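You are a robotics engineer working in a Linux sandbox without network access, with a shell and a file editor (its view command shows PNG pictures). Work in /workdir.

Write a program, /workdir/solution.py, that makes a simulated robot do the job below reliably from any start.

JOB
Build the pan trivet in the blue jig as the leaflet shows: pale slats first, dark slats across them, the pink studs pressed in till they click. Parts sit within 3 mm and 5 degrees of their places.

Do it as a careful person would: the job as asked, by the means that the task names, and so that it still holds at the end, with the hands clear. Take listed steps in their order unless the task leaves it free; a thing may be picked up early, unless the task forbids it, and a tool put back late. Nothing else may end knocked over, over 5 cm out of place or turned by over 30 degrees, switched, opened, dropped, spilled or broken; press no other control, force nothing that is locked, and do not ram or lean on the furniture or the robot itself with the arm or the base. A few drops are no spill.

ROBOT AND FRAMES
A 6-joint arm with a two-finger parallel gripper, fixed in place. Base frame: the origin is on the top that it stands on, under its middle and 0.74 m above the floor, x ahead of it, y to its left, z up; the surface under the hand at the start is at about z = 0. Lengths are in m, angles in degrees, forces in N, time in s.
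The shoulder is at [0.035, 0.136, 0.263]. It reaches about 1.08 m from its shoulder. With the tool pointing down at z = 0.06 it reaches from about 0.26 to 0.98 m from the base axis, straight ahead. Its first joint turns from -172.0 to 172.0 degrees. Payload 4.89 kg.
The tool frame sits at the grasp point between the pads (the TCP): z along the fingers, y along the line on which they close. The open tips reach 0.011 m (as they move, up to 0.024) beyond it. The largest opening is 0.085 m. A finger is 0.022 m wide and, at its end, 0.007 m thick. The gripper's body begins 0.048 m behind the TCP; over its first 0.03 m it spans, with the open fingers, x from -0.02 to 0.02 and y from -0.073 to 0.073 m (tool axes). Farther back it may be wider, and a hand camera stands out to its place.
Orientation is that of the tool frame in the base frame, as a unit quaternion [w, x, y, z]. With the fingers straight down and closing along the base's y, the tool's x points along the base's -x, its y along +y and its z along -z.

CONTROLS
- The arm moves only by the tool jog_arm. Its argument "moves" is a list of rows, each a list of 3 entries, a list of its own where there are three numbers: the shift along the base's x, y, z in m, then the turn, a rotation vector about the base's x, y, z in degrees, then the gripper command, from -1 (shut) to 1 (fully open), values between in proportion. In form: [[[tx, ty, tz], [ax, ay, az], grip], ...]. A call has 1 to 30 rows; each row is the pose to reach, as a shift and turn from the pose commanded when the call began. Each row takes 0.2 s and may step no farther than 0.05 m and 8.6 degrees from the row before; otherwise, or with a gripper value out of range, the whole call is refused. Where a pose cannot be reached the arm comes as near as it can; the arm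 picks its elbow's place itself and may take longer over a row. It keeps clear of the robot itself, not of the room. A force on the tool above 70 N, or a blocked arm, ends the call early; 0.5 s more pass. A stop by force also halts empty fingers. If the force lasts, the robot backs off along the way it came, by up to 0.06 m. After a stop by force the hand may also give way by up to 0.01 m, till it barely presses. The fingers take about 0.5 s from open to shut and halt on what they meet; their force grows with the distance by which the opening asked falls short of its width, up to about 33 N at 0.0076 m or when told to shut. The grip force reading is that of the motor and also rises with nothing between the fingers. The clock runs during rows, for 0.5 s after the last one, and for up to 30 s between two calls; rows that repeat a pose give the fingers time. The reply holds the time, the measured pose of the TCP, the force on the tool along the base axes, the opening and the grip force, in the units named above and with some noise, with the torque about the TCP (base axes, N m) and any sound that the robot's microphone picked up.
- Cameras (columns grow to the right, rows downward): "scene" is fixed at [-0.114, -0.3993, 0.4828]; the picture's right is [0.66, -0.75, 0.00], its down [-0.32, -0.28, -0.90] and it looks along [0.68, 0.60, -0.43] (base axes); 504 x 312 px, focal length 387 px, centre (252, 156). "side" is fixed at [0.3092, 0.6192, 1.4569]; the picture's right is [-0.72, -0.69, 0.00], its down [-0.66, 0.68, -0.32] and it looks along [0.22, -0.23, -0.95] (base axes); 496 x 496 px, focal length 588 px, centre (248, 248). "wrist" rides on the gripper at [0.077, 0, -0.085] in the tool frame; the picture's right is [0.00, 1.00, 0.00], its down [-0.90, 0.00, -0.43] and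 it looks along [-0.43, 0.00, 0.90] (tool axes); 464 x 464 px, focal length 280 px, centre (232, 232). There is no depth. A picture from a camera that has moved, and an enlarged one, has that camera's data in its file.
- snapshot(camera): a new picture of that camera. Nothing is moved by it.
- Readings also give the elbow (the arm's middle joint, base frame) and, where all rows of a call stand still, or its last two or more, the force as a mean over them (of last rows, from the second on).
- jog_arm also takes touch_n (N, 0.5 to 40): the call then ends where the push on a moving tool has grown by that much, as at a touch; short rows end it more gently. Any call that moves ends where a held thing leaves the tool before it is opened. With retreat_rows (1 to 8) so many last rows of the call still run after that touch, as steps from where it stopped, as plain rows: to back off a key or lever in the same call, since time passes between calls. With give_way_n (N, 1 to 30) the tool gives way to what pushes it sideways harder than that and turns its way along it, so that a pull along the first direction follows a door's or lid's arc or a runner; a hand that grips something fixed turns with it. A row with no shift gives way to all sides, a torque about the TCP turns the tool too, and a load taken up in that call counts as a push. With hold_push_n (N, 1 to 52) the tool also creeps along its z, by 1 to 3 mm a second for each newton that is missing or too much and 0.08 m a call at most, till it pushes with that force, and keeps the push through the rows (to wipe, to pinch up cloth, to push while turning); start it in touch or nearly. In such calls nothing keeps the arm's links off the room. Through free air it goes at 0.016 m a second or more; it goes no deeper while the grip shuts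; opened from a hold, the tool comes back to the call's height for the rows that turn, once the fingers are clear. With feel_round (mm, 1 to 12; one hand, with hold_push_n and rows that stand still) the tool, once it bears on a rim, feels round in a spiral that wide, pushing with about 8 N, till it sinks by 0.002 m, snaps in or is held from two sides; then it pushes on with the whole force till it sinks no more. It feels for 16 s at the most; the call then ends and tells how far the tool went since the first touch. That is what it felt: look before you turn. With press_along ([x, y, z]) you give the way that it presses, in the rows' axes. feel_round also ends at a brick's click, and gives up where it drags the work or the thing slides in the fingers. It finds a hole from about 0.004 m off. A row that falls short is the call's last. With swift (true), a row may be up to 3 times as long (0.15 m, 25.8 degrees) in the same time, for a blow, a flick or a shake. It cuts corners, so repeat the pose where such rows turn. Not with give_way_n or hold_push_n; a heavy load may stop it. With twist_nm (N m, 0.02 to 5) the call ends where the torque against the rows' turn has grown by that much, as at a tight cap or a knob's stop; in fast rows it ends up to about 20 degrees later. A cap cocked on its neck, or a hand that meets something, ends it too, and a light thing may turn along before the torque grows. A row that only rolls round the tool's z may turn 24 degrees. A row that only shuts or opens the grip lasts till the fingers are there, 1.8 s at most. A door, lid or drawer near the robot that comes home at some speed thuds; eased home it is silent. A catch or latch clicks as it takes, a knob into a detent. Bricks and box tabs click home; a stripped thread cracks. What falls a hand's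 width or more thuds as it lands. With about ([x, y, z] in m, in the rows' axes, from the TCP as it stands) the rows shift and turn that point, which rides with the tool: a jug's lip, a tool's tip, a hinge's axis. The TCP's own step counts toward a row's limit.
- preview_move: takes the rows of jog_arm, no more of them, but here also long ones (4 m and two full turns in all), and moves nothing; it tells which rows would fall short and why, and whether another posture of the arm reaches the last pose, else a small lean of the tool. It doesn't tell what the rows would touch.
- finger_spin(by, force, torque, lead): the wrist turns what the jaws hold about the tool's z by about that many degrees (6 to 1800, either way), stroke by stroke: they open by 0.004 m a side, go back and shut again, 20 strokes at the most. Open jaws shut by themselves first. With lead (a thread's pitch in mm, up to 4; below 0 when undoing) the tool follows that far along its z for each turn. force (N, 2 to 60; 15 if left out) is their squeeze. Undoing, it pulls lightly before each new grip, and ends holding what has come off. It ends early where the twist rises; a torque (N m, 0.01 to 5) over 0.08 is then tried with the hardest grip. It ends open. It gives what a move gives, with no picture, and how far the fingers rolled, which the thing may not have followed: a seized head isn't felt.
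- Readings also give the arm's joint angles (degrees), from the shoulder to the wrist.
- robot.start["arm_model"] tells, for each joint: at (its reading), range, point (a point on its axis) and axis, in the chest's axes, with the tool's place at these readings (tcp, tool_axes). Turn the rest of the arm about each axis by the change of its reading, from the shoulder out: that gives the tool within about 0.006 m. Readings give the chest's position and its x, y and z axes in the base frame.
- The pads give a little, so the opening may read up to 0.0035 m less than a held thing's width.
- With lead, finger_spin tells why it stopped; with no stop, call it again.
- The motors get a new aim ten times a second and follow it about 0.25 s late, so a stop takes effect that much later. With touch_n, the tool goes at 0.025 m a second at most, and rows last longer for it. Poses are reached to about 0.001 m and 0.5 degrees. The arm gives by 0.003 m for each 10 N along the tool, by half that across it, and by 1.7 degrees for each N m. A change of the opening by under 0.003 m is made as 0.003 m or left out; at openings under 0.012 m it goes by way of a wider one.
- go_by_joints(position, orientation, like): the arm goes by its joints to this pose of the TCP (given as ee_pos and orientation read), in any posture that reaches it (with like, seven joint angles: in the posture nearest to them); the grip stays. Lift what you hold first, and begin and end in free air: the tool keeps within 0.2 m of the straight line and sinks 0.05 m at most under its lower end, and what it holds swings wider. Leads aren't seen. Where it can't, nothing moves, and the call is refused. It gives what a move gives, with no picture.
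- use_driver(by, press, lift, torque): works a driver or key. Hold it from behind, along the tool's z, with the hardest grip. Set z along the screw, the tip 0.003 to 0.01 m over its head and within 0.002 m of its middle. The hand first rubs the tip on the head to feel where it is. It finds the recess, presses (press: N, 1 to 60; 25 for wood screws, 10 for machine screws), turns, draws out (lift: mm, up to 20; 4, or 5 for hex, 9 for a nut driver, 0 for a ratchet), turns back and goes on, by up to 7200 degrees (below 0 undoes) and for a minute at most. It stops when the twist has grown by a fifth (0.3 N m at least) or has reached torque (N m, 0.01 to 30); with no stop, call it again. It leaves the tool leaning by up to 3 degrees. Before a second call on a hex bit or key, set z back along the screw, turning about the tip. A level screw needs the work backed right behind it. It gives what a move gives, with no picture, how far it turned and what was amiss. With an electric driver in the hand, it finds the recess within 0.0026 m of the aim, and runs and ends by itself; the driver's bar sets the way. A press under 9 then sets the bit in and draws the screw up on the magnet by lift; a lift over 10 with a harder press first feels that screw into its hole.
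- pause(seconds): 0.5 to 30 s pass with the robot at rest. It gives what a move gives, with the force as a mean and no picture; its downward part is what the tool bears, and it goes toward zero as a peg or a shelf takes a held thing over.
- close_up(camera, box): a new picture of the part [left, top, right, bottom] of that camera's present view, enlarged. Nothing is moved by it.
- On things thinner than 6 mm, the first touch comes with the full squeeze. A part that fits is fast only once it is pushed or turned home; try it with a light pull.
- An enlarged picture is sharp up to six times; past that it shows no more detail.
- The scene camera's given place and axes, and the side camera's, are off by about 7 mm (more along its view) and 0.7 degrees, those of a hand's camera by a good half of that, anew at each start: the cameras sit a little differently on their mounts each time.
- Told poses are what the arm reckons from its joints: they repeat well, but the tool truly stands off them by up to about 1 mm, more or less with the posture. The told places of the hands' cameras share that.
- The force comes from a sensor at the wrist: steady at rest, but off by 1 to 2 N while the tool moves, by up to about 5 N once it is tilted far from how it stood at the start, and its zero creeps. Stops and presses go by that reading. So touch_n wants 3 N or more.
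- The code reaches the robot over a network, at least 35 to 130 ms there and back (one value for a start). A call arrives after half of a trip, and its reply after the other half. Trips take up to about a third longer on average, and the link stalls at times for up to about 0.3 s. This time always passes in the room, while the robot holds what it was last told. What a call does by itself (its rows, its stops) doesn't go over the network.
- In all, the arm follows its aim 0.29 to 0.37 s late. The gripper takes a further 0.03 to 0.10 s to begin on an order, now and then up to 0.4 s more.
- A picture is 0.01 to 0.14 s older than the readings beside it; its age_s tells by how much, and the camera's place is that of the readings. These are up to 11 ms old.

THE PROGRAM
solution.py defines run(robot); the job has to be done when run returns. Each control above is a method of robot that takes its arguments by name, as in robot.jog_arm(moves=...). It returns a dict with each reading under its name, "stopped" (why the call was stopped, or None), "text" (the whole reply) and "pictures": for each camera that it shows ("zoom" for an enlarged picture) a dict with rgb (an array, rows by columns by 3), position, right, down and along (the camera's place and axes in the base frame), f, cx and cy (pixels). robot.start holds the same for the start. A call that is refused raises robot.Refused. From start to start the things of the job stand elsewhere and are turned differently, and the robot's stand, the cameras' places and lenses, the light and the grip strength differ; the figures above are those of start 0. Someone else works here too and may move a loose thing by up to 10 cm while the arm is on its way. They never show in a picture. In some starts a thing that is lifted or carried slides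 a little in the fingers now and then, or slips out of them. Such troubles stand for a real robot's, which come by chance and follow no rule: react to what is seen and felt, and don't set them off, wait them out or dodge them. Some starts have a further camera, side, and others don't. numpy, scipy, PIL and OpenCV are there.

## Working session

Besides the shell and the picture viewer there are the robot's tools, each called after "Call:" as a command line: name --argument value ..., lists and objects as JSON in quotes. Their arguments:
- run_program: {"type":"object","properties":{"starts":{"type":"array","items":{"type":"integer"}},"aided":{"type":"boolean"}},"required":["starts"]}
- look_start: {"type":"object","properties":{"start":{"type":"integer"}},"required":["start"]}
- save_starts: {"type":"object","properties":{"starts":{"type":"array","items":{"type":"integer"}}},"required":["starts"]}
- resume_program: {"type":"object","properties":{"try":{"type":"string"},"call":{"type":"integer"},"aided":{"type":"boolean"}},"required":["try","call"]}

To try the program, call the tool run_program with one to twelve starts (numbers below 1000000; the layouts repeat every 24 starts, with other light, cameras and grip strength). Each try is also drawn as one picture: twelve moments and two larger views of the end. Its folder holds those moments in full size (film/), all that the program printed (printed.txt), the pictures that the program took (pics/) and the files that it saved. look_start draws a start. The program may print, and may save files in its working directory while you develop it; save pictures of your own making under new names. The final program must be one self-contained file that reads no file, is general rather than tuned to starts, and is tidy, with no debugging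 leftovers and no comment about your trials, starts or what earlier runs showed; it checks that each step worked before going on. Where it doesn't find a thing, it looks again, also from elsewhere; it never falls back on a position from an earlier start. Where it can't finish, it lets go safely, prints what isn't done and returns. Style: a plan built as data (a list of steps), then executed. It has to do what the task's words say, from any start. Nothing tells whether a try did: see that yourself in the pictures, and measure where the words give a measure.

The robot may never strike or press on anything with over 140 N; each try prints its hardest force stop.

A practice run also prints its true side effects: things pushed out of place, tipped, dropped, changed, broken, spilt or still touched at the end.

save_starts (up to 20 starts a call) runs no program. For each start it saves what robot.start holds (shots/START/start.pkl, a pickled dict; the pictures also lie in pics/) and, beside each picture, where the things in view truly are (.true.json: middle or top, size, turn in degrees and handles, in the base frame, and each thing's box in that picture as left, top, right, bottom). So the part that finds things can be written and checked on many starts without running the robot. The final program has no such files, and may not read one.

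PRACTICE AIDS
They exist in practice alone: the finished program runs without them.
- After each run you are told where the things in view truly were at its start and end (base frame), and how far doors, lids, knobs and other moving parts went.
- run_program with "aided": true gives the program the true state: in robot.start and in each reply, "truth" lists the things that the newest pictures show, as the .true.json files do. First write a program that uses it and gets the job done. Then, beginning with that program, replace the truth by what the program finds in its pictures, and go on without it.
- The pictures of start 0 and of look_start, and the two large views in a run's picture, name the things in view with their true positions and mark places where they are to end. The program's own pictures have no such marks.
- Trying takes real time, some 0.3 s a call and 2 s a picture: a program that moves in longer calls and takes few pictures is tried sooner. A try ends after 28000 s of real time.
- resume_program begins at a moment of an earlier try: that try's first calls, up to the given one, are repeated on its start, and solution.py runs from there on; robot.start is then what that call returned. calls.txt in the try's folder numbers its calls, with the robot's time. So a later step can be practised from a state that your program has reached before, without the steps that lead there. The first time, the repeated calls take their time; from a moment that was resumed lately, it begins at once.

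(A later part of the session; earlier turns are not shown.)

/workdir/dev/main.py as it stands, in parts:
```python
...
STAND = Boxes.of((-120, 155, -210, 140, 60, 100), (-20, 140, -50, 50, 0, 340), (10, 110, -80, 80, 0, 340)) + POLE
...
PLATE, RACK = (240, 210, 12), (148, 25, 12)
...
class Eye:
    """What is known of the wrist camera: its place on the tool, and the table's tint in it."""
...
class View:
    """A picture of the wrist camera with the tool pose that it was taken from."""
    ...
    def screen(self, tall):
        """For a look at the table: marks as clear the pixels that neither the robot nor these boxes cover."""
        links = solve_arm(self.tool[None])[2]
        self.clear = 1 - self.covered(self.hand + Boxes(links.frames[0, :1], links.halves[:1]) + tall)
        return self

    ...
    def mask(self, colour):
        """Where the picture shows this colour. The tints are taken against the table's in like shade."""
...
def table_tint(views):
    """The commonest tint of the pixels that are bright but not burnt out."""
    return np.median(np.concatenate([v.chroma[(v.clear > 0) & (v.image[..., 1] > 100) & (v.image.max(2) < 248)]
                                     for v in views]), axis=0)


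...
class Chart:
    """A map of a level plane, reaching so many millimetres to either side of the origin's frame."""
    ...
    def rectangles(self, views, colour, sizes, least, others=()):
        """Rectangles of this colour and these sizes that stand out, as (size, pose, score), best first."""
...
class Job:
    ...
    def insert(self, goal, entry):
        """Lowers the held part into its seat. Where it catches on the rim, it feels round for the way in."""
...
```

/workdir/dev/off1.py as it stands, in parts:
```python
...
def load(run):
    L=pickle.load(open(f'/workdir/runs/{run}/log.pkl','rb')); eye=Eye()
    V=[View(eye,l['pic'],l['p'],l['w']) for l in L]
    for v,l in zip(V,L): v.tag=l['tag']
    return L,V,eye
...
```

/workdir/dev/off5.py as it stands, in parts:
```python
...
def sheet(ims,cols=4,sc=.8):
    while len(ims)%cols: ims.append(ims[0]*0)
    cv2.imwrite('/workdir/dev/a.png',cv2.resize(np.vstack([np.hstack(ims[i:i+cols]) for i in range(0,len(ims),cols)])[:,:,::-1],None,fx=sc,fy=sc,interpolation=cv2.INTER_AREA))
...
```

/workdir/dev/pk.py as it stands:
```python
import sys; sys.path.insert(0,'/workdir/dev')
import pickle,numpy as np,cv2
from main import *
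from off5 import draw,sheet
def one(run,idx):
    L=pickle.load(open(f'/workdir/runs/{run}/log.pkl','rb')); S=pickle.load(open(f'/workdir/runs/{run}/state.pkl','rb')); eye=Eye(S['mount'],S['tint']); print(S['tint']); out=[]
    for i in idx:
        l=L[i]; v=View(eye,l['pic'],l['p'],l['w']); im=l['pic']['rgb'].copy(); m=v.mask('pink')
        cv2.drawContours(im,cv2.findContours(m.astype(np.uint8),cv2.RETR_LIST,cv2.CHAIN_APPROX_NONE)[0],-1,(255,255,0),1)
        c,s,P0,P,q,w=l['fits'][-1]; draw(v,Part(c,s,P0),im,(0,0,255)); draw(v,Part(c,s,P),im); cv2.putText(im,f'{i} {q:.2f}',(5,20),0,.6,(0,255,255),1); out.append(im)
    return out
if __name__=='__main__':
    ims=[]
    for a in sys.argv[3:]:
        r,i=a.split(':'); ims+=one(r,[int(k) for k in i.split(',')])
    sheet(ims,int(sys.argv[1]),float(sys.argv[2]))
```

Call:
run_program --starts '[31,43,25,32,46,24,26,29,30,33]'

```text
start 31: the program ran to its end; ended at 807 s after 432 calls; force stops 0; side effects: none; picture: runs/031_start31/film.png
truly, at the start (base frame, m): long pale slat middle [0.502, -0.028, 0.011], turned 45.0 degrees; short pale slat middle [0.524, 0.042, 0.011], turned 46.0 degrees; long pale slat middle [0.441, 0.054, 0.011], turned 50.0 degrees; long pale slat middle [0.396, 0.078, 0.011], turned 45.0 degrees; short pale slat middle [0.213, 0.058, 0.011], turned -145.0 degrees; short dark slat middle [0.75, -0.255, 0.011], turned 40.0 degrees; long dark slat middle [0.774, -0.321, 0.011], turned 39.0 degrees; long dark slat middle [0.817, -0.365, 0.011], turned 42.0 degrees; short dark slat middle [0.837, -0.4, 0.011], turned 43.0 degrees; long dark slat middle [0.865, -0.431, 0.011], turned 42.0 degrees; silicone stud middle [0.254, -0.135, 0.008], turned 155.0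 degrees; silicone stud middle [0.336, -0.074, 0.013], turned -45.0 degrees; silicone stud middle [0.628, 0.018, 0.008], turned -80.0 degrees; silicone stud middle [0.515, -0.313, 0.008], turned 151.0 degrees; silicone stud middle [0.588, -0.464, 0.008], turned 148.0 degrees; silicone stud middle [1.029, -0.358, 0.008], turned 134.0 degrees
truly, at the end (base frame, m): long pale slat middle [0.59, -0.188, 0.023], turned -45.0 degrees; short pale slat middle [0.647, -0.131, 0.023], turned -45.0 degrees; long pale slat middle [0.619, -0.16, 0.023], turned 135.0 degrees; long pale slat middle [0.562, -0.216, 0.023], turned -45.0 degrees; short pale slat middle [0.534, -0.244, 0.023], turned 135.0 degrees; short dark slat middle [0.647, -0.244, 0.023], turned 45.0 degrees; long dark slat middle [0.59, -0.188, 0.023], turned 45.0 degrees; long dark slat middle [0.619, -0.216, 0.023], turned 45.0 degrees; short dark slat middle [0.534, -0.131, 0.023], turned 45.0 degrees; long dark slat middle [0.562, -0.16, 0.023], turned 45.0 degrees; silicone stud middle [0.576, -0.258, 0.035], turned -132.0 degrees; silicone stud middle [0.605, -0.117, 0.035], turned 0.0 degrees; silicone stud middle [0.632, -0.146, 0.035], turned -168.0 degrees; silicone stud middle [0.662, -0.174, 0.035], turned -133.0 degrees; silicone stud middle [0.547, -0.23, 0.035], turned -138.0 degrees; silicone stud middle [0.519, -0.202, 0.035], turned 34.0 degrees
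lay the long pale slat at (0, 40): the part does not find its way into the seat
lay the long pale slat at (0, 40): the part is not where it was
the trivet is built

start 43: the program ran to its end; ended at 943 s after 478 calls; force stops 0; side effects: none; picture: runs/031_start43/film.png
truly, at the start (base frame, m): long pale slat middle [0.528, -0.077, 0.011], turned 46.0 degrees; short pale slat middle [0.469, -0.061, 0.011], turned 56.0 degrees; long pale slat middle [0.455, 0.012, 0.011], turned 43.0 degrees; long pale slat middle [0.484, 0.12, 0.011], turned 45.0 degrees; short pale slat middle [0.432, 0.145, 0.011], turned 34.0 degrees; short dark slat middle [0.769, -0.327, 0.011], turned -120.0 degrees; long dark slat middle [0.854, -0.333, 0.011], turned 47.0 degrees; long dark slat middle [0.856, -0.382, 0.011], turned 45.0 degrees; short dark slat middle [0.867, -0.445, 0.011], turned 48.0 degrees; long dark slat middle [0.88, -0.568, 0.011], turned 74.0 degrees; silicone stud middle [0.582, 0.033, 0.008], turned -66.0 degrees; silicone stud middle [0.506, -0.301, 0.008], turned 115.0 degrees; silicone stud middle [0.477, -0.322, 0.008], turned -137.0 degrees; silicone stud middle [0.589, -0.461, 0.008], turned -46.0 degrees; silicone stud middle [0.938, -0.429, 0.008], turned -43.0 degrees
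truly, at the end (base frame, m): long pale slat middle [0.626, -0.223, 0.023], turned -45.0 degrees; short pale slat middle [0.683, -0.167, 0.023], turned 135.0 degrees; long pale slat middle [0.654, -0.195, 0.023], turned -45.0 degrees; long pale slat middle [0.598, -0.251, 0.023], turned -45.0 degrees; short pale slat middle [0.57, -0.28, 0.023], turned -45.0 degrees; short dark slat middle [0.682, -0.279, 0.023], turned -135.0 degrees; long dark slat middle [0.626, -0.223, 0.023], turned 45.0 degrees; long dark slat middle [0.655, -0.252, 0.023], turned 45.0 degrees; short dark slat middle [0.57, -0.166, 0.023], turned 45.0 degrees; long dark slat middle [0.599, -0.195, 0.023], turned -135.0 degrees; silicone stud middle [0.556, -0.237, 0.035], turned -101.0 degrees; silicone stud middle [0.641, -0.152, 0.035], turned 55.0 degrees; silicone stud middle [0.669, -0.181, 0.035], turned -145.0 degrees; silicone stud middle [0.697, -0.209, 0.035], turned -123.0 degrees; silicone stud middle [0.584, -0.266, 0.035], turned -138.0 degrees; silicone stud middle [0.612, -0.294, 0.035], turned -130.0 degrees
lay the long pale slat at (0, -40): the fingers met something
lay the long dark slat at (40, 0): the part slipped out of the fingers
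press in the stud at (-40, 60): the part slipped out of the fingers
press in the stud at (-40, 60): the part in the hand does not look as it should
the trivet is built

start 25: the program ran to its end; ended at 791 s after 403 calls; force stops 0; side effects: none; picture: runs/031_start25/film.png
truly, at the start (base frame, m): long pale slat middle [0.483, -0.054, 0.011], turned 57.0 degrees; short pale slat middle [0.402, -0.038, 0.011], turned 45.0 degrees; long pale slat middle [0.396, 0.007, 0.011], turned 45.0 degrees; long pale slat middle [0.382, 0.044, 0.011], turned 47.0 degrees; short pale slat middle [0.329, 0.132, 0.011], turned -62.0 degrees; short dark slat middle [0.663, -0.336, 0.011], turned 45.0 degrees; long dark slat middle [0.783, -0.313, 0.011], turned 37.0 degrees; long dark slat middle [0.832, -0.345, 0.011], turned 40.0 degrees; short dark slat middle [0.792, -0.446, 0.011], turned 45.0 degrees; long dark slat middle [0.838, -0.459, 0.011], turned 43.0 degrees; silicone stud middle [0.2, -0.086, 0.008], turned -18.0 degrees; silicone stud middle [0.327, -0.097, 0.008], turned -22.0 degrees; silicone stud middle [0.403, -0.314, 0.008], turned 126.0 degrees; silicone stud middle [0.668, -0.389, 0.008], turned -35.0 degrees; silicone stud middle [0.66, -0.503, 0.008], turned 76.0 degrees; silicone stud middle [0.918, -0.438, 0.008], turned 158.0 degrees
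truly, at the end (base frame, m): long pale slat middle [0.555, -0.223, 0.023], turned -45.0 degrees; short pale slat middle [0.612, -0.167, 0.023], turned -45.0 degrees; long pale slat middle [0.584, -0.195, 0.023], turned 135.0 degrees; long pale slat middle [0.527, -0.251, 0.023], turned 135.0 degrees; short pale slat middle [0.499, -0.28, 0.023], turned -45.0 degrees; short dark slat middle [0.612, -0.279, 0.023], turned 45.0 degrees; long dark slat middle [0.555, -0.223, 0.023], turned 45.0 degrees; long dark slat middle [0.584, -0.251, 0.023], turned 45.0 degrees; short dark slat middle [0.498, -0.167, 0.023], turned 45.0 degrees; long dark slat middle [0.526, -0.195, 0.023], turned 45.0 degrees; silicone stud middle [0.541, -0.294, 0.035], turned -128.0 degrees; silicone stud middle [0.569, -0.153, 0.035], turned -146.0 degrees; silicone stud middle [0.626, -0.209, 0.035], turned -132.0 degrees; silicone stud middle [0.598, -0.181, 0.035], turned -113.0 degrees; silicone stud middle [0.513, -0.266, 0.035], turned 11.0 degrees; silicone stud middle [0.484, -0.238, 0.035], turned -103.0 degrees
the trivet is built

start 32: the program ran to its end; ended at 89 s after 89 calls; force stops 0; side effects: none; picture: runs/031_start32/film.png
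truly, at the start (base frame, m): long pale slat middle [0.45, -0.351, 0.011], turned -6.0 degrees; short pale slat middle [0.288, -0.291, 0.011], turned 6.0 degrees; long pale slat middle [0.326, -0.233, 0.011], turned 4.0 degrees; long pale slat middle [0.339, -0.176, 0.011], turned 11.0 degrees; short pale slat middle [0.397, -0.102, 0.011], turned 8.0 degrees; short dark slat middle [0.389, -0.654, 0.011], turned 37.0 degrees; long dark slat middle [0.319, -0.729, 0.011], turned -1.0 degrees; long dark slat middle [0.351, -0.778, 0.011], turned 3.0 degrees; short dark slat middle [0.366, -0.841, 0.011], turned 1.0 degrees; long dark slat middle [0.285, -0.906, 0.011], turned 13.0 degrees; silicone stud middle [0.0, -0.247, 0.008], turned 100.0 degrees; silicone stud middle [0.185, -0.24, 0.013], turned -90.0 degrees; silicone stud middle [0.288, -0.368, 0.008], turned -74.0 degrees; silicone stud middle [0.225, -0.634, 0.008], turned -21.0 degrees; silicone stud middle [0.185, -0.76, 0.013], turned -90.0 degrees; silicone stud middle [0.071, -0.865, 0.008], turned 41.0 degrees
truly, at the end (base frame, m): long pale slat middle [0.45, -0.351, 0.011], turned -6.0 degrees; short pale slat middle [0.288, -0.291, 0.011], turned 6.0 degrees; long pale slat middle [0.326, -0.233, 0.011], turned 4.0 degrees; long pale slat middle [0.339, -0.176, 0.011], turned 11.0 degrees; short pale slat middle [0.397, -0.102, 0.011], turned 8.0 degrees; short dark slat middle [0.389, -0.654, 0.011], turned 37.0 degrees; long dark slat middle [0.319, -0.729, 0.011], turned -1.0 degrees; long dark slat middle [0.351, -0.778, 0.011], turned 3.0 degrees; short dark slat middle [0.366, -0.841, 0.011], turned 1.0 degrees; long dark slat middle [0.285, -0.906, 0.011], turned 13.0 degrees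; silicone stud middle [0.0, -0.247, 0.008], turned 100.0 degrees; silicone stud middle [0.185, -0.24, 0.013], turned -90.0 degrees; silicone stud middle [0.288, -0.368, 0.008], turned -74.0 degrees; silicone stud middle [0.225, -0.634, 0.008], turned -21.0 degrees; silicone stud middle [0.185, -0.76, 0.013], turned -90.0 degrees; silicone stud middle [0.071, -0.865, 0.008], turned 41.0 degrees
find the jig: the jig is not in sight
find the jig: the jig is not in sight
find the jig: the jig is not in sight
find the jig: the jig is not in sight
find the jig: the jig is not in sight
find the jig: the jig is not in sight
find the jig: the jig is not in sight
find the jig: the jig is not in sight
not done: find the jig; map the table; find the loose parts; clear the jig of stray studs; lay the long pale slat at (0, 0); lay the long pale slat at (0, 40); lay the long pale slat at (0, -40); lay the short pale slat at (0, 80); lay the short pale slat at (0, -80); check the pale slats; lay the long dark slat at (0, 0); lay the long dark slat at (40, 0); lay the long dark slat at (-40, 0); lay the short dark slat at (80, 0); lay the short dark slat at (-80, 0); check the dark slats; press in the stud at (0, 60); press in the stud at (40, 60); press in the stud at (-40, 60); press in the stud at (0, -60); press in the stud at (40, -60); press in the stud at (-40, -60); check the trivet

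start 46: the program ran to its end; ended at 732 s after 373 calls; force stops 0; side effects: none; picture: runs/031_start46/film.png
truly, at the start (base frame, m): long pale slat middle [0.538, -0.003, 0.011], turned 41.0 degrees; short pale slat middle [0.439, -0.041, 0.011], turned 45.0 degrees; long pale slat middle [0.447, 0.06, 0.011], turned 43.0 degrees; long pale slat middle [0.395, 0.073, 0.011], turned 46.0 degrees; short pale slat middle [0.374, 0.17, 0.011], turned -130.0 degrees; short dark slat middle [0.702, -0.302, 0.011], turned 36.0 degrees; long dark slat middle [0.782, -0.315, 0.011], turned 47.0 degrees; long dark slat middle [0.832, -0.336, 0.011], turned 38.0 degrees; short dark slat middle [0.827, -0.41, 0.011], turned 45.0 degrees; long dark slat middle [0.917, -0.378, 0.011], turned 43.0 degrees; silicone stud middle [0.164, 0.099, 0.008], turned 91.0 degrees; silicone stud middle [0.505, 0.035, 0.008], turned 15.0 degrees; silicone stud middle [0.53, -0.349, 0.008], turned 177.0 degrees; silicone stud middle [0.637, -0.024, 0.008], turned 174.0 degrees; silicone stud middle [0.704, -0.442, 0.013], turned -45.0 degrees; silicone stud middle [0.92, -0.457, 0.008], turned -40.0 degrees
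truly, at the end (base frame, m): long pale slat middle [0.59, -0.188, 0.023], turned -45.0 degrees; short pale slat middle [0.647, -0.131, 0.023], turned -45.0 degrees; long pale slat middle [0.619, -0.16, 0.023], turned -45.0 degrees; long pale slat middle [0.562, -0.216, 0.023], turned 135.0 degrees; short pale slat middle [0.534, -0.244, 0.023], turned 135.0 degrees; short dark slat middle [0.647, -0.244, 0.023], turned 45.0 degrees; long dark slat middle [0.591, -0.188, 0.023], turned 45.0 degrees; long dark slat middle [0.619, -0.216, 0.023], turned 45.0 degrees; short dark slat middle [0.534, -0.131, 0.023], turned 45.0 degrees; long dark slat middle [0.562, -0.16, 0.023], turned 45.0 degrees; silicone stud middle [0.52, -0.202, 0.035], turned 57.0 degrees; silicone stud middle [0.605, -0.117, 0.035], turned -120.0 degrees; silicone stud middle [0.661, -0.174, 0.035], turned -137.0 degrees; silicone stud middle [0.633, -0.145, 0.035], turned 103.0 degrees; silicone stud middle [0.548, -0.23, 0.035], turned -83.0 degrees; silicone stud middle [0.576, -0.259, 0.035], turned 46.0 degrees
the trivet is built

start 24: the program ran to its end; ended at 859 s after 412 calls; force stops 0; side effects: none; picture: runs/031_start24/film.png
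truly, at the start (base frame, m): long pale slat middle [0.787, 0.313, 0.011], turned -51.0 degrees; short pale slat middle [0.819, 0.356, 0.011], turned -47.0 degrees; long pale slat middle [0.859, 0.379, 0.011], turned -49.0 degrees; long pale slat middle [0.843, 0.603, 0.011], turned 141.0 degrees; short pale slat middle [0.903, 0.441, 0.011], turned -24.0 degrees; short dark slat middle [0.525, 0.074, 0.011], turned -50.0 degrees; long dark slat middle [0.511, 0.019, 0.011], turned -48.0 degrees; long dark slat middle [0.489, -0.028, 0.011], turned -40.0 degrees; short dark slat middle [0.405, -0.024, 0.011], turned -54.0 degrees; long dark slat middle [0.363, -0.058, 0.011], turned -50.0 degrees; silicone stud middle [0.742, 0.58, 0.008], turned -143.0 degrees; silicone stud middle [0.631, 0.467, 0.008], turned -47.0 degrees; silicone stud middle [0.576, 0.337, 0.008], turned 177.0 degrees; silicone stud middle [0.379, 0.082, 0.008], turned 103.0 degrees; silicone stud middle [0.356, -0.164, 0.008], turned -13.0 degrees
truly, at the end (base frame, m): long pale slat middle [0.626, 0.223, 0.023], turned -135.0 degrees; short pale slat middle [0.682, 0.166, 0.023], turned -135.0 degrees; long pale slat middle [0.654, 0.195, 0.023], turned -135.0 degrees; long pale slat middle [0.598, 0.252, 0.023], turned -135.0 degrees; short pale slat middle [0.569, 0.28, 0.023], turned -135.0 degrees; short dark slat middle [0.569, 0.166, 0.023], turned -45.0 degrees; long dark slat middle [0.626, 0.223, 0.023], turned -45.0 degrees; long dark slat middle [0.598, 0.195, 0.023], turned -45.0 degrees; short dark slat middle [0.682, 0.279, 0.023], turned -45.0 degrees; long dark slat middle [0.654, 0.252, 0.023], turned -45.0 degrees; silicone stud middle [0.555, 0.237, 0.035],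 turned 107.0 degrees; silicone stud middle [0.696, 0.21, 0.035], turned -154.0 degrees; silicone stud middle [0.668, 0.18, 0.035], turned -130.0 degrees; silicone stud middle [0.64, 0.152, 0.035], turned 141.0 degrees; silicone stud middle [0.583, 0.265, 0.035], turned 138.0 degrees; silicone stud middle [0.612, 0.295, 0.035], turned 102.0 degrees
the trivet is built

start 26: the program ran to its end; ended at 716 s after 379 calls; force stops 0; side effects: none; picture: runs/031_start26/film.png
truly, at the start (base frame, m): long pale slat middle [0.497, -0.061, 0.011], turned 42.0 degrees; short pale slat middle [0.483, -0.012, 0.011], turned 42.0 degrees; long pale slat middle [0.422, 0.047, 0.011], turned 43.0 degrees; long pale slat middle [0.396, 0.078, 0.011], turned 45.0 degrees; short pale slat middle [0.301, 0.097, 0.011], turned 42.0 degrees; short dark slat middle [0.773, -0.213, 0.011], turned 35.0 degrees; long dark slat middle [0.804, -0.314, 0.011], turned 46.0 degrees; long dark slat middle [0.82, -0.346, 0.011], turned 45.0 degrees; short dark slat middle [0.822, -0.427, 0.011], turned 49.0 degrees; long dark slat middle [0.957, -0.405, 0.011], turned 53.0 degrees; silicone stud middle [0.336, -0.074, 0.013], turned -45.0 degrees; silicone stud middle [0.391, -0.215, 0.008], turned 60.0 degrees; silicone stud middle [0.447, -0.249, 0.008], turned 111.0 degrees; silicone stud middle [0.66, -0.466, 0.008], turned -60.0 degrees; silicone stud middle [0.807, -0.506, 0.008], turned 147.0 degrees
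truly, at the end (base frame, m): long pale slat middle [0.591, -0.188, 0.023], turned -45.0 degrees; short pale slat middle [0.647, -0.131, 0.023], turned -45.0 degrees; long pale slat middle [0.619, -0.159, 0.023], turned 135.0 degrees; long pale slat middle [0.563, -0.216, 0.023], turned -45.0 degrees; short pale slat middle [0.534, -0.244, 0.023], turned -45.0 degrees; short dark slat middle [0.647, -0.244, 0.023], turned 45.0 degrees; long dark slat middle [0.59, -0.188, 0.023], turned 45.0 degrees; long dark slat middle [0.619, -0.216, 0.023], turned 45.0 degrees; short dark slat middle [0.534, -0.131, 0.023], turned 45.0 degrees; long dark slat middle [0.563, -0.159, 0.023], turned 45.0 degrees; silicone stud middle [0.521, -0.202, 0.035], turned -130.0 degrees; silicone stud middle [0.606, -0.117, 0.035], turned -73.0 degrees; silicone stud middle [0.661, -0.174, 0.035], turned -136.0 degrees; silicone stud middle [0.633, -0.145, 0.035], turned -127.0 degrees; silicone stud middle [0.548, -0.23, 0.035], turned -139.0 degrees; silicone stud middle [0.576, -0.258, 0.035], turned -102.0 degrees
the trivet is built

start 29: the program ran to its end; ended at 782 s after 389 calls; force stops 0; side effects: none; picture: runs/031_start29/film.png
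truly, at the start (base frame, m): long pale slat middle [0.304, -0.327, 0.011], turned 9.0 degrees; short pale slat middle [0.31, -0.267, 0.011], turned 12.0 degrees; long pale slat middle [0.391, -0.214, 0.011], turned 2.0 degrees; long pale slat middle [0.335, -0.175, 0.011], turned 0.0 degrees; short pale slat middle [0.37, -0.107, 0.011], turned -36.0 degrees; short dark slat middle [0.247, -0.664, 0.011], turned -9.0 degrees; long dark slat middle [0.343, -0.72, 0.011], turned -7.0 degrees; long dark slat middle [0.341, -0.776, 0.011], turned 6.0 degrees; short dark slat middle [0.185, -0.86, 0.011], turned 30.0 degrees; long dark slat middle [0.399, -0.889, 0.011], turned 12.0 degrees; silicone stud middle [0.223, -0.106, 0.008], turned 175.0 degrees; silicone stud middle [0.185, -0.24, 0.013], turned -90.0 degrees; silicone stud middle [0.164, -0.558, 0.008], turned 123.0 degrees; silicone stud middle [0.087, -0.566, 0.008], turned 155.0 degrees; silicone stud middle [0.185, -0.76, 0.013], turned -90.0 degrees; silicone stud middle [0.214, -0.803, 0.008], turned -60.0 degrees
truly, at the end (base frame, m): long pale slat middle [0.285, -0.5, 0.023], turned -90.0 degrees; short pale slat middle [0.365, -0.5, 0.023], turned 90.0 degrees; long pale slat middle [0.325, -0.5, 0.023], turned -90.0 degrees; long pale slat middle [0.245, -0.5, 0.023], turned -90.0 degrees; short pale slat middle [0.205, -0.5, 0.023], turned -90.0 degrees; short dark slat middle [0.285, -0.58, 0.023], turned 0.0 degrees; long dark slat middle [0.285, -0.5, 0.023], turned 0.0 degrees; long dark slat middle [0.284, -0.539, 0.023], turned 0.0 degrees; short dark slat middle [0.284, -0.42, 0.023], turned 0.0 degrees; long dark slat middle [0.285, -0.46, 0.023], turned 0.0 degrees; silicone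 stud middle [0.225, -0.46, 0.035], turned -3.0 degrees; silicone stud middle [0.345, -0.46, 0.035], turned -33.0 degrees; silicone stud middle [0.345, -0.5, 0.035], turned 163.0 degrees; silicone stud middle [0.225, -0.5, 0.035], turned 55.0 degrees; silicone stud middle [0.344, -0.539, 0.035], turned -93.0 degrees; silicone stud middle [0.224, -0.539, 0.035], turned -11.0 degrees
the trivet is built

start 30: the program ran to its end; ended at 814 s after 429 calls; force stops 0; side effects: none; picture: runs/031_start30/film.png
truly, at the start (base frame, m): long pale slat middle [0.32, -0.321, 0.011], turned -1.0 degrees; short pale slat middle [0.324, -0.27, 0.011], turned -5.0 degrees; long pale slat middle [0.328, -0.225, 0.011], turned 4.0 degrees; long pale slat middle [0.363, -0.158, 0.011], turned 1.0 degrees; short pale slat middle [0.295, -0.125, 0.011], turned 0.0 degrees; short dark slat middle [0.328, -0.685, 0.011], turned -5.0 degrees; long dark slat middle [0.319, -0.725, 0.011], turned 0.0 degrees; long dark slat middle [0.346, -0.782, 0.011], turned -2.0 degrees; short dark slat middle [0.323, -0.847, 0.011], turned 1.0 degrees; long dark slat middle [0.345, -0.916, 0.011], turned -14.0 degrees; silicone stud middle [0.455, -0.104, 0.008], turned 105.0 degrees; silicone stud middle [0.185, -0.24, 0.013], turned -90.0 degrees; silicone stud middle [0.24, -0.367, 0.008], turned -128.0 degrees; silicone stud middle [0.099, -0.489, 0.008], turned -42.0 degrees; silicone stud middle [0.018, -0.71, 0.008], turned -81.0 degrees; silicone stud middle [0.165, -0.892, 0.008], turned 30.0 degrees
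truly, at the end (base frame, m): long pale slat middle [0.285, -0.5, 0.023], turned -89.0 degrees; short pale slat middle [0.365, -0.5, 0.023], turned -89.0 degrees; long pale slat middle [0.325, -0.5, 0.023], turned 91.0 degrees; long pale slat middle [0.245, -0.5, 0.023], turned 91.0 degrees; short pale slat middle [0.205, -0.5, 0.023], turned -89.0 degrees; short dark slat middle [0.286, -0.58, 0.023], turned 0.0 degrees; long dark slat middle [0.285, -0.5, 0.023], turned 0.0 degrees; long dark slat middle [0.285, -0.54, 0.023], turned 0.0 degrees; short dark slat middle [0.284, -0.42, 0.023], turned 0.0 degrees; long dark slat middle [0.285, -0.461, 0.023], turned 0.0 degrees; silicone stud middle [0.225, -0.461, 0.035], turned 7.0 degrees; silicone stud middle [0.345, -0.461, 0.035], turned -47.0 degrees; silicone stud middle [0.345, -0.5, 0.035], turned -166.0 degrees; silicone stud middle [0.345, -0.54, 0.035], turned 9.0 degrees; silicone stud middle [0.225, -0.5, 0.035], turned 83.0 degrees; silicone stud middle [0.225, -0.54, 0.035], turned -34.0 degrees
press in the stud at (-40, -60): the part slipped out of the fingers
the trivet is built

start 33: the program ran to its end; ended at 816 s after 419 calls; force stops 0; side effects: none; picture: runs/031_start33/film.png
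truly, at the start (base frame, m): long pale slat middle [0.688, 0.239, 0.011], turned -41.0 degrees; short pale slat middle [0.786, 0.236, 0.011], turned -35.0 degrees; long pale slat middle [0.792, 0.303, 0.011], turned -49.0 degrees; long pale slat middle [0.832, 0.336, 0.011], turned -45.0 degrees; short pale slat middle [0.903, 0.365, 0.011], turned -22.0 degrees; short dark slat middle [0.433, 0.054, 0.011], turned -41.0 degrees; long dark slat middle [0.434, -0.043, 0.011], turned -47.0 degrees; long dark slat middle [0.397, -0.07, 0.011], turned -43.0 degrees; short dark slat middle [0.34, -0.097, 0.011], turned -40.0 degrees; long dark slat middle [0.335, -0.171, 0.011], turned -52.0 degrees; silicone stud middle [0.536, 0.497, 0.008], turned -92.0 degrees; silicone stud middle [0.668, 0.407, 0.013], turned -135.0 degrees; silicone stud middle [0.403, 0.238, 0.008], turned 120.0 degrees; silicone stud middle [0.464, 0.271, 0.008], turned -58.0 degrees; silicone stud middle [0.224, 0.099, 0.008], turned -5.0 degrees; silicone stud middle [0.325, -0.279, 0.008], turned 137.0 degrees
truly, at the end (base frame, m): long pale slat middle [0.556, 0.152, 0.023], turned -135.0 degrees; short pale slat middle [0.612, 0.096, 0.023], turned -135.0 degrees; long pale slat middle [0.584, 0.124, 0.023], turned -135.0 degrees; long pale slat middle [0.527, 0.181, 0.023], turned -135.0 degrees; short pale slat middle [0.499, 0.209, 0.023], turned -135.0 degrees; short dark slat middle [0.499, 0.095, 0.023], turned -45.0 degrees; long dark slat middle [0.555, 0.152, 0.023], turned -45.0 degrees; long dark slat middle [0.528, 0.124, 0.023], turned -45.0 degrees; short dark slat middle [0.611, 0.209, 0.023], turned -45.0 degrees; long dark slat middle [0.583, 0.18, 0.023], turned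 -45.0 degrees; silicone stud middle [0.485, 0.166, 0.035], turned -52.0 degrees; silicone stud middle [0.626, 0.138, 0.035], turned -173.0 degrees; silicone stud middle [0.57, 0.082, 0.035], turned 179.0 degrees; silicone stud middle [0.597, 0.11, 0.035], turned -146.0 degrees; silicone stud middle [0.513, 0.195, 0.035], turned -12.0 degrees; silicone stud middle [0.541, 0.223, 0.035], turned 150.0 degrees
lay the long pale slat at (0, -40): the part slipped out of the fingers
lay the long pale slat at (0, -40): the part in the hand does not look as it should
the trivet is built
```

```bash
cd /workdir
cat > dev/t.py <<'E'
import sys; sys.path.insert(0,'/workdir/dev')
import pickle
from main import *
from off5 import sheet
L=pickle.load(open('/workdir/runs/031_start32/log.pkl','rb')); eye=Eye()
V=[View(eye,l['pic'],l['p'],l['w']).screen(STAND) for l in L[:6]]
ims=[]
for n in range(2,7):
    eye.tint=table_tint(V[:n]); print(eye.tint,[(s) for _,p,s in Chart(np.eye(4),(1000,1000),5,12).rectangles(V[:n],'blue',[PLATE],0.1)][:3])
for v,l in zip(V[:4],L):
    im=l['pic']['rgb'].copy(); ims.append(im.copy())
for v,l in zip(V[:4],L):
    im=l['pic']['rgb'].copy(); im[v.mask('blue')>0]=(0,255,255); im[v.clear<1]//=2; ims.append(im)
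sheet(ims,4,0.7)
E
python3 dev/t.py
```

```text
[-0.  -0.1] [np.float32(0.1748013), np.float32(0.15178573), np.float32(0.15178573)]
[-0.  -0.1] [np.float32(0.17478581), np.float32(0.15178573), np.float32(0.15178573)]
[-0.  -0.1] [np.float32(0.17478581), np.float32(0.15178573), np.float32(0.15178573)]
[-0.  -0.1] [np.float32(0.17478581), np.float32(0.15178573), np.float32(0.15178573)]
[-0.  -0.1] [np.float32(0.17478581), np.float32(0.15178573), np.float32(0.15178573)]
```

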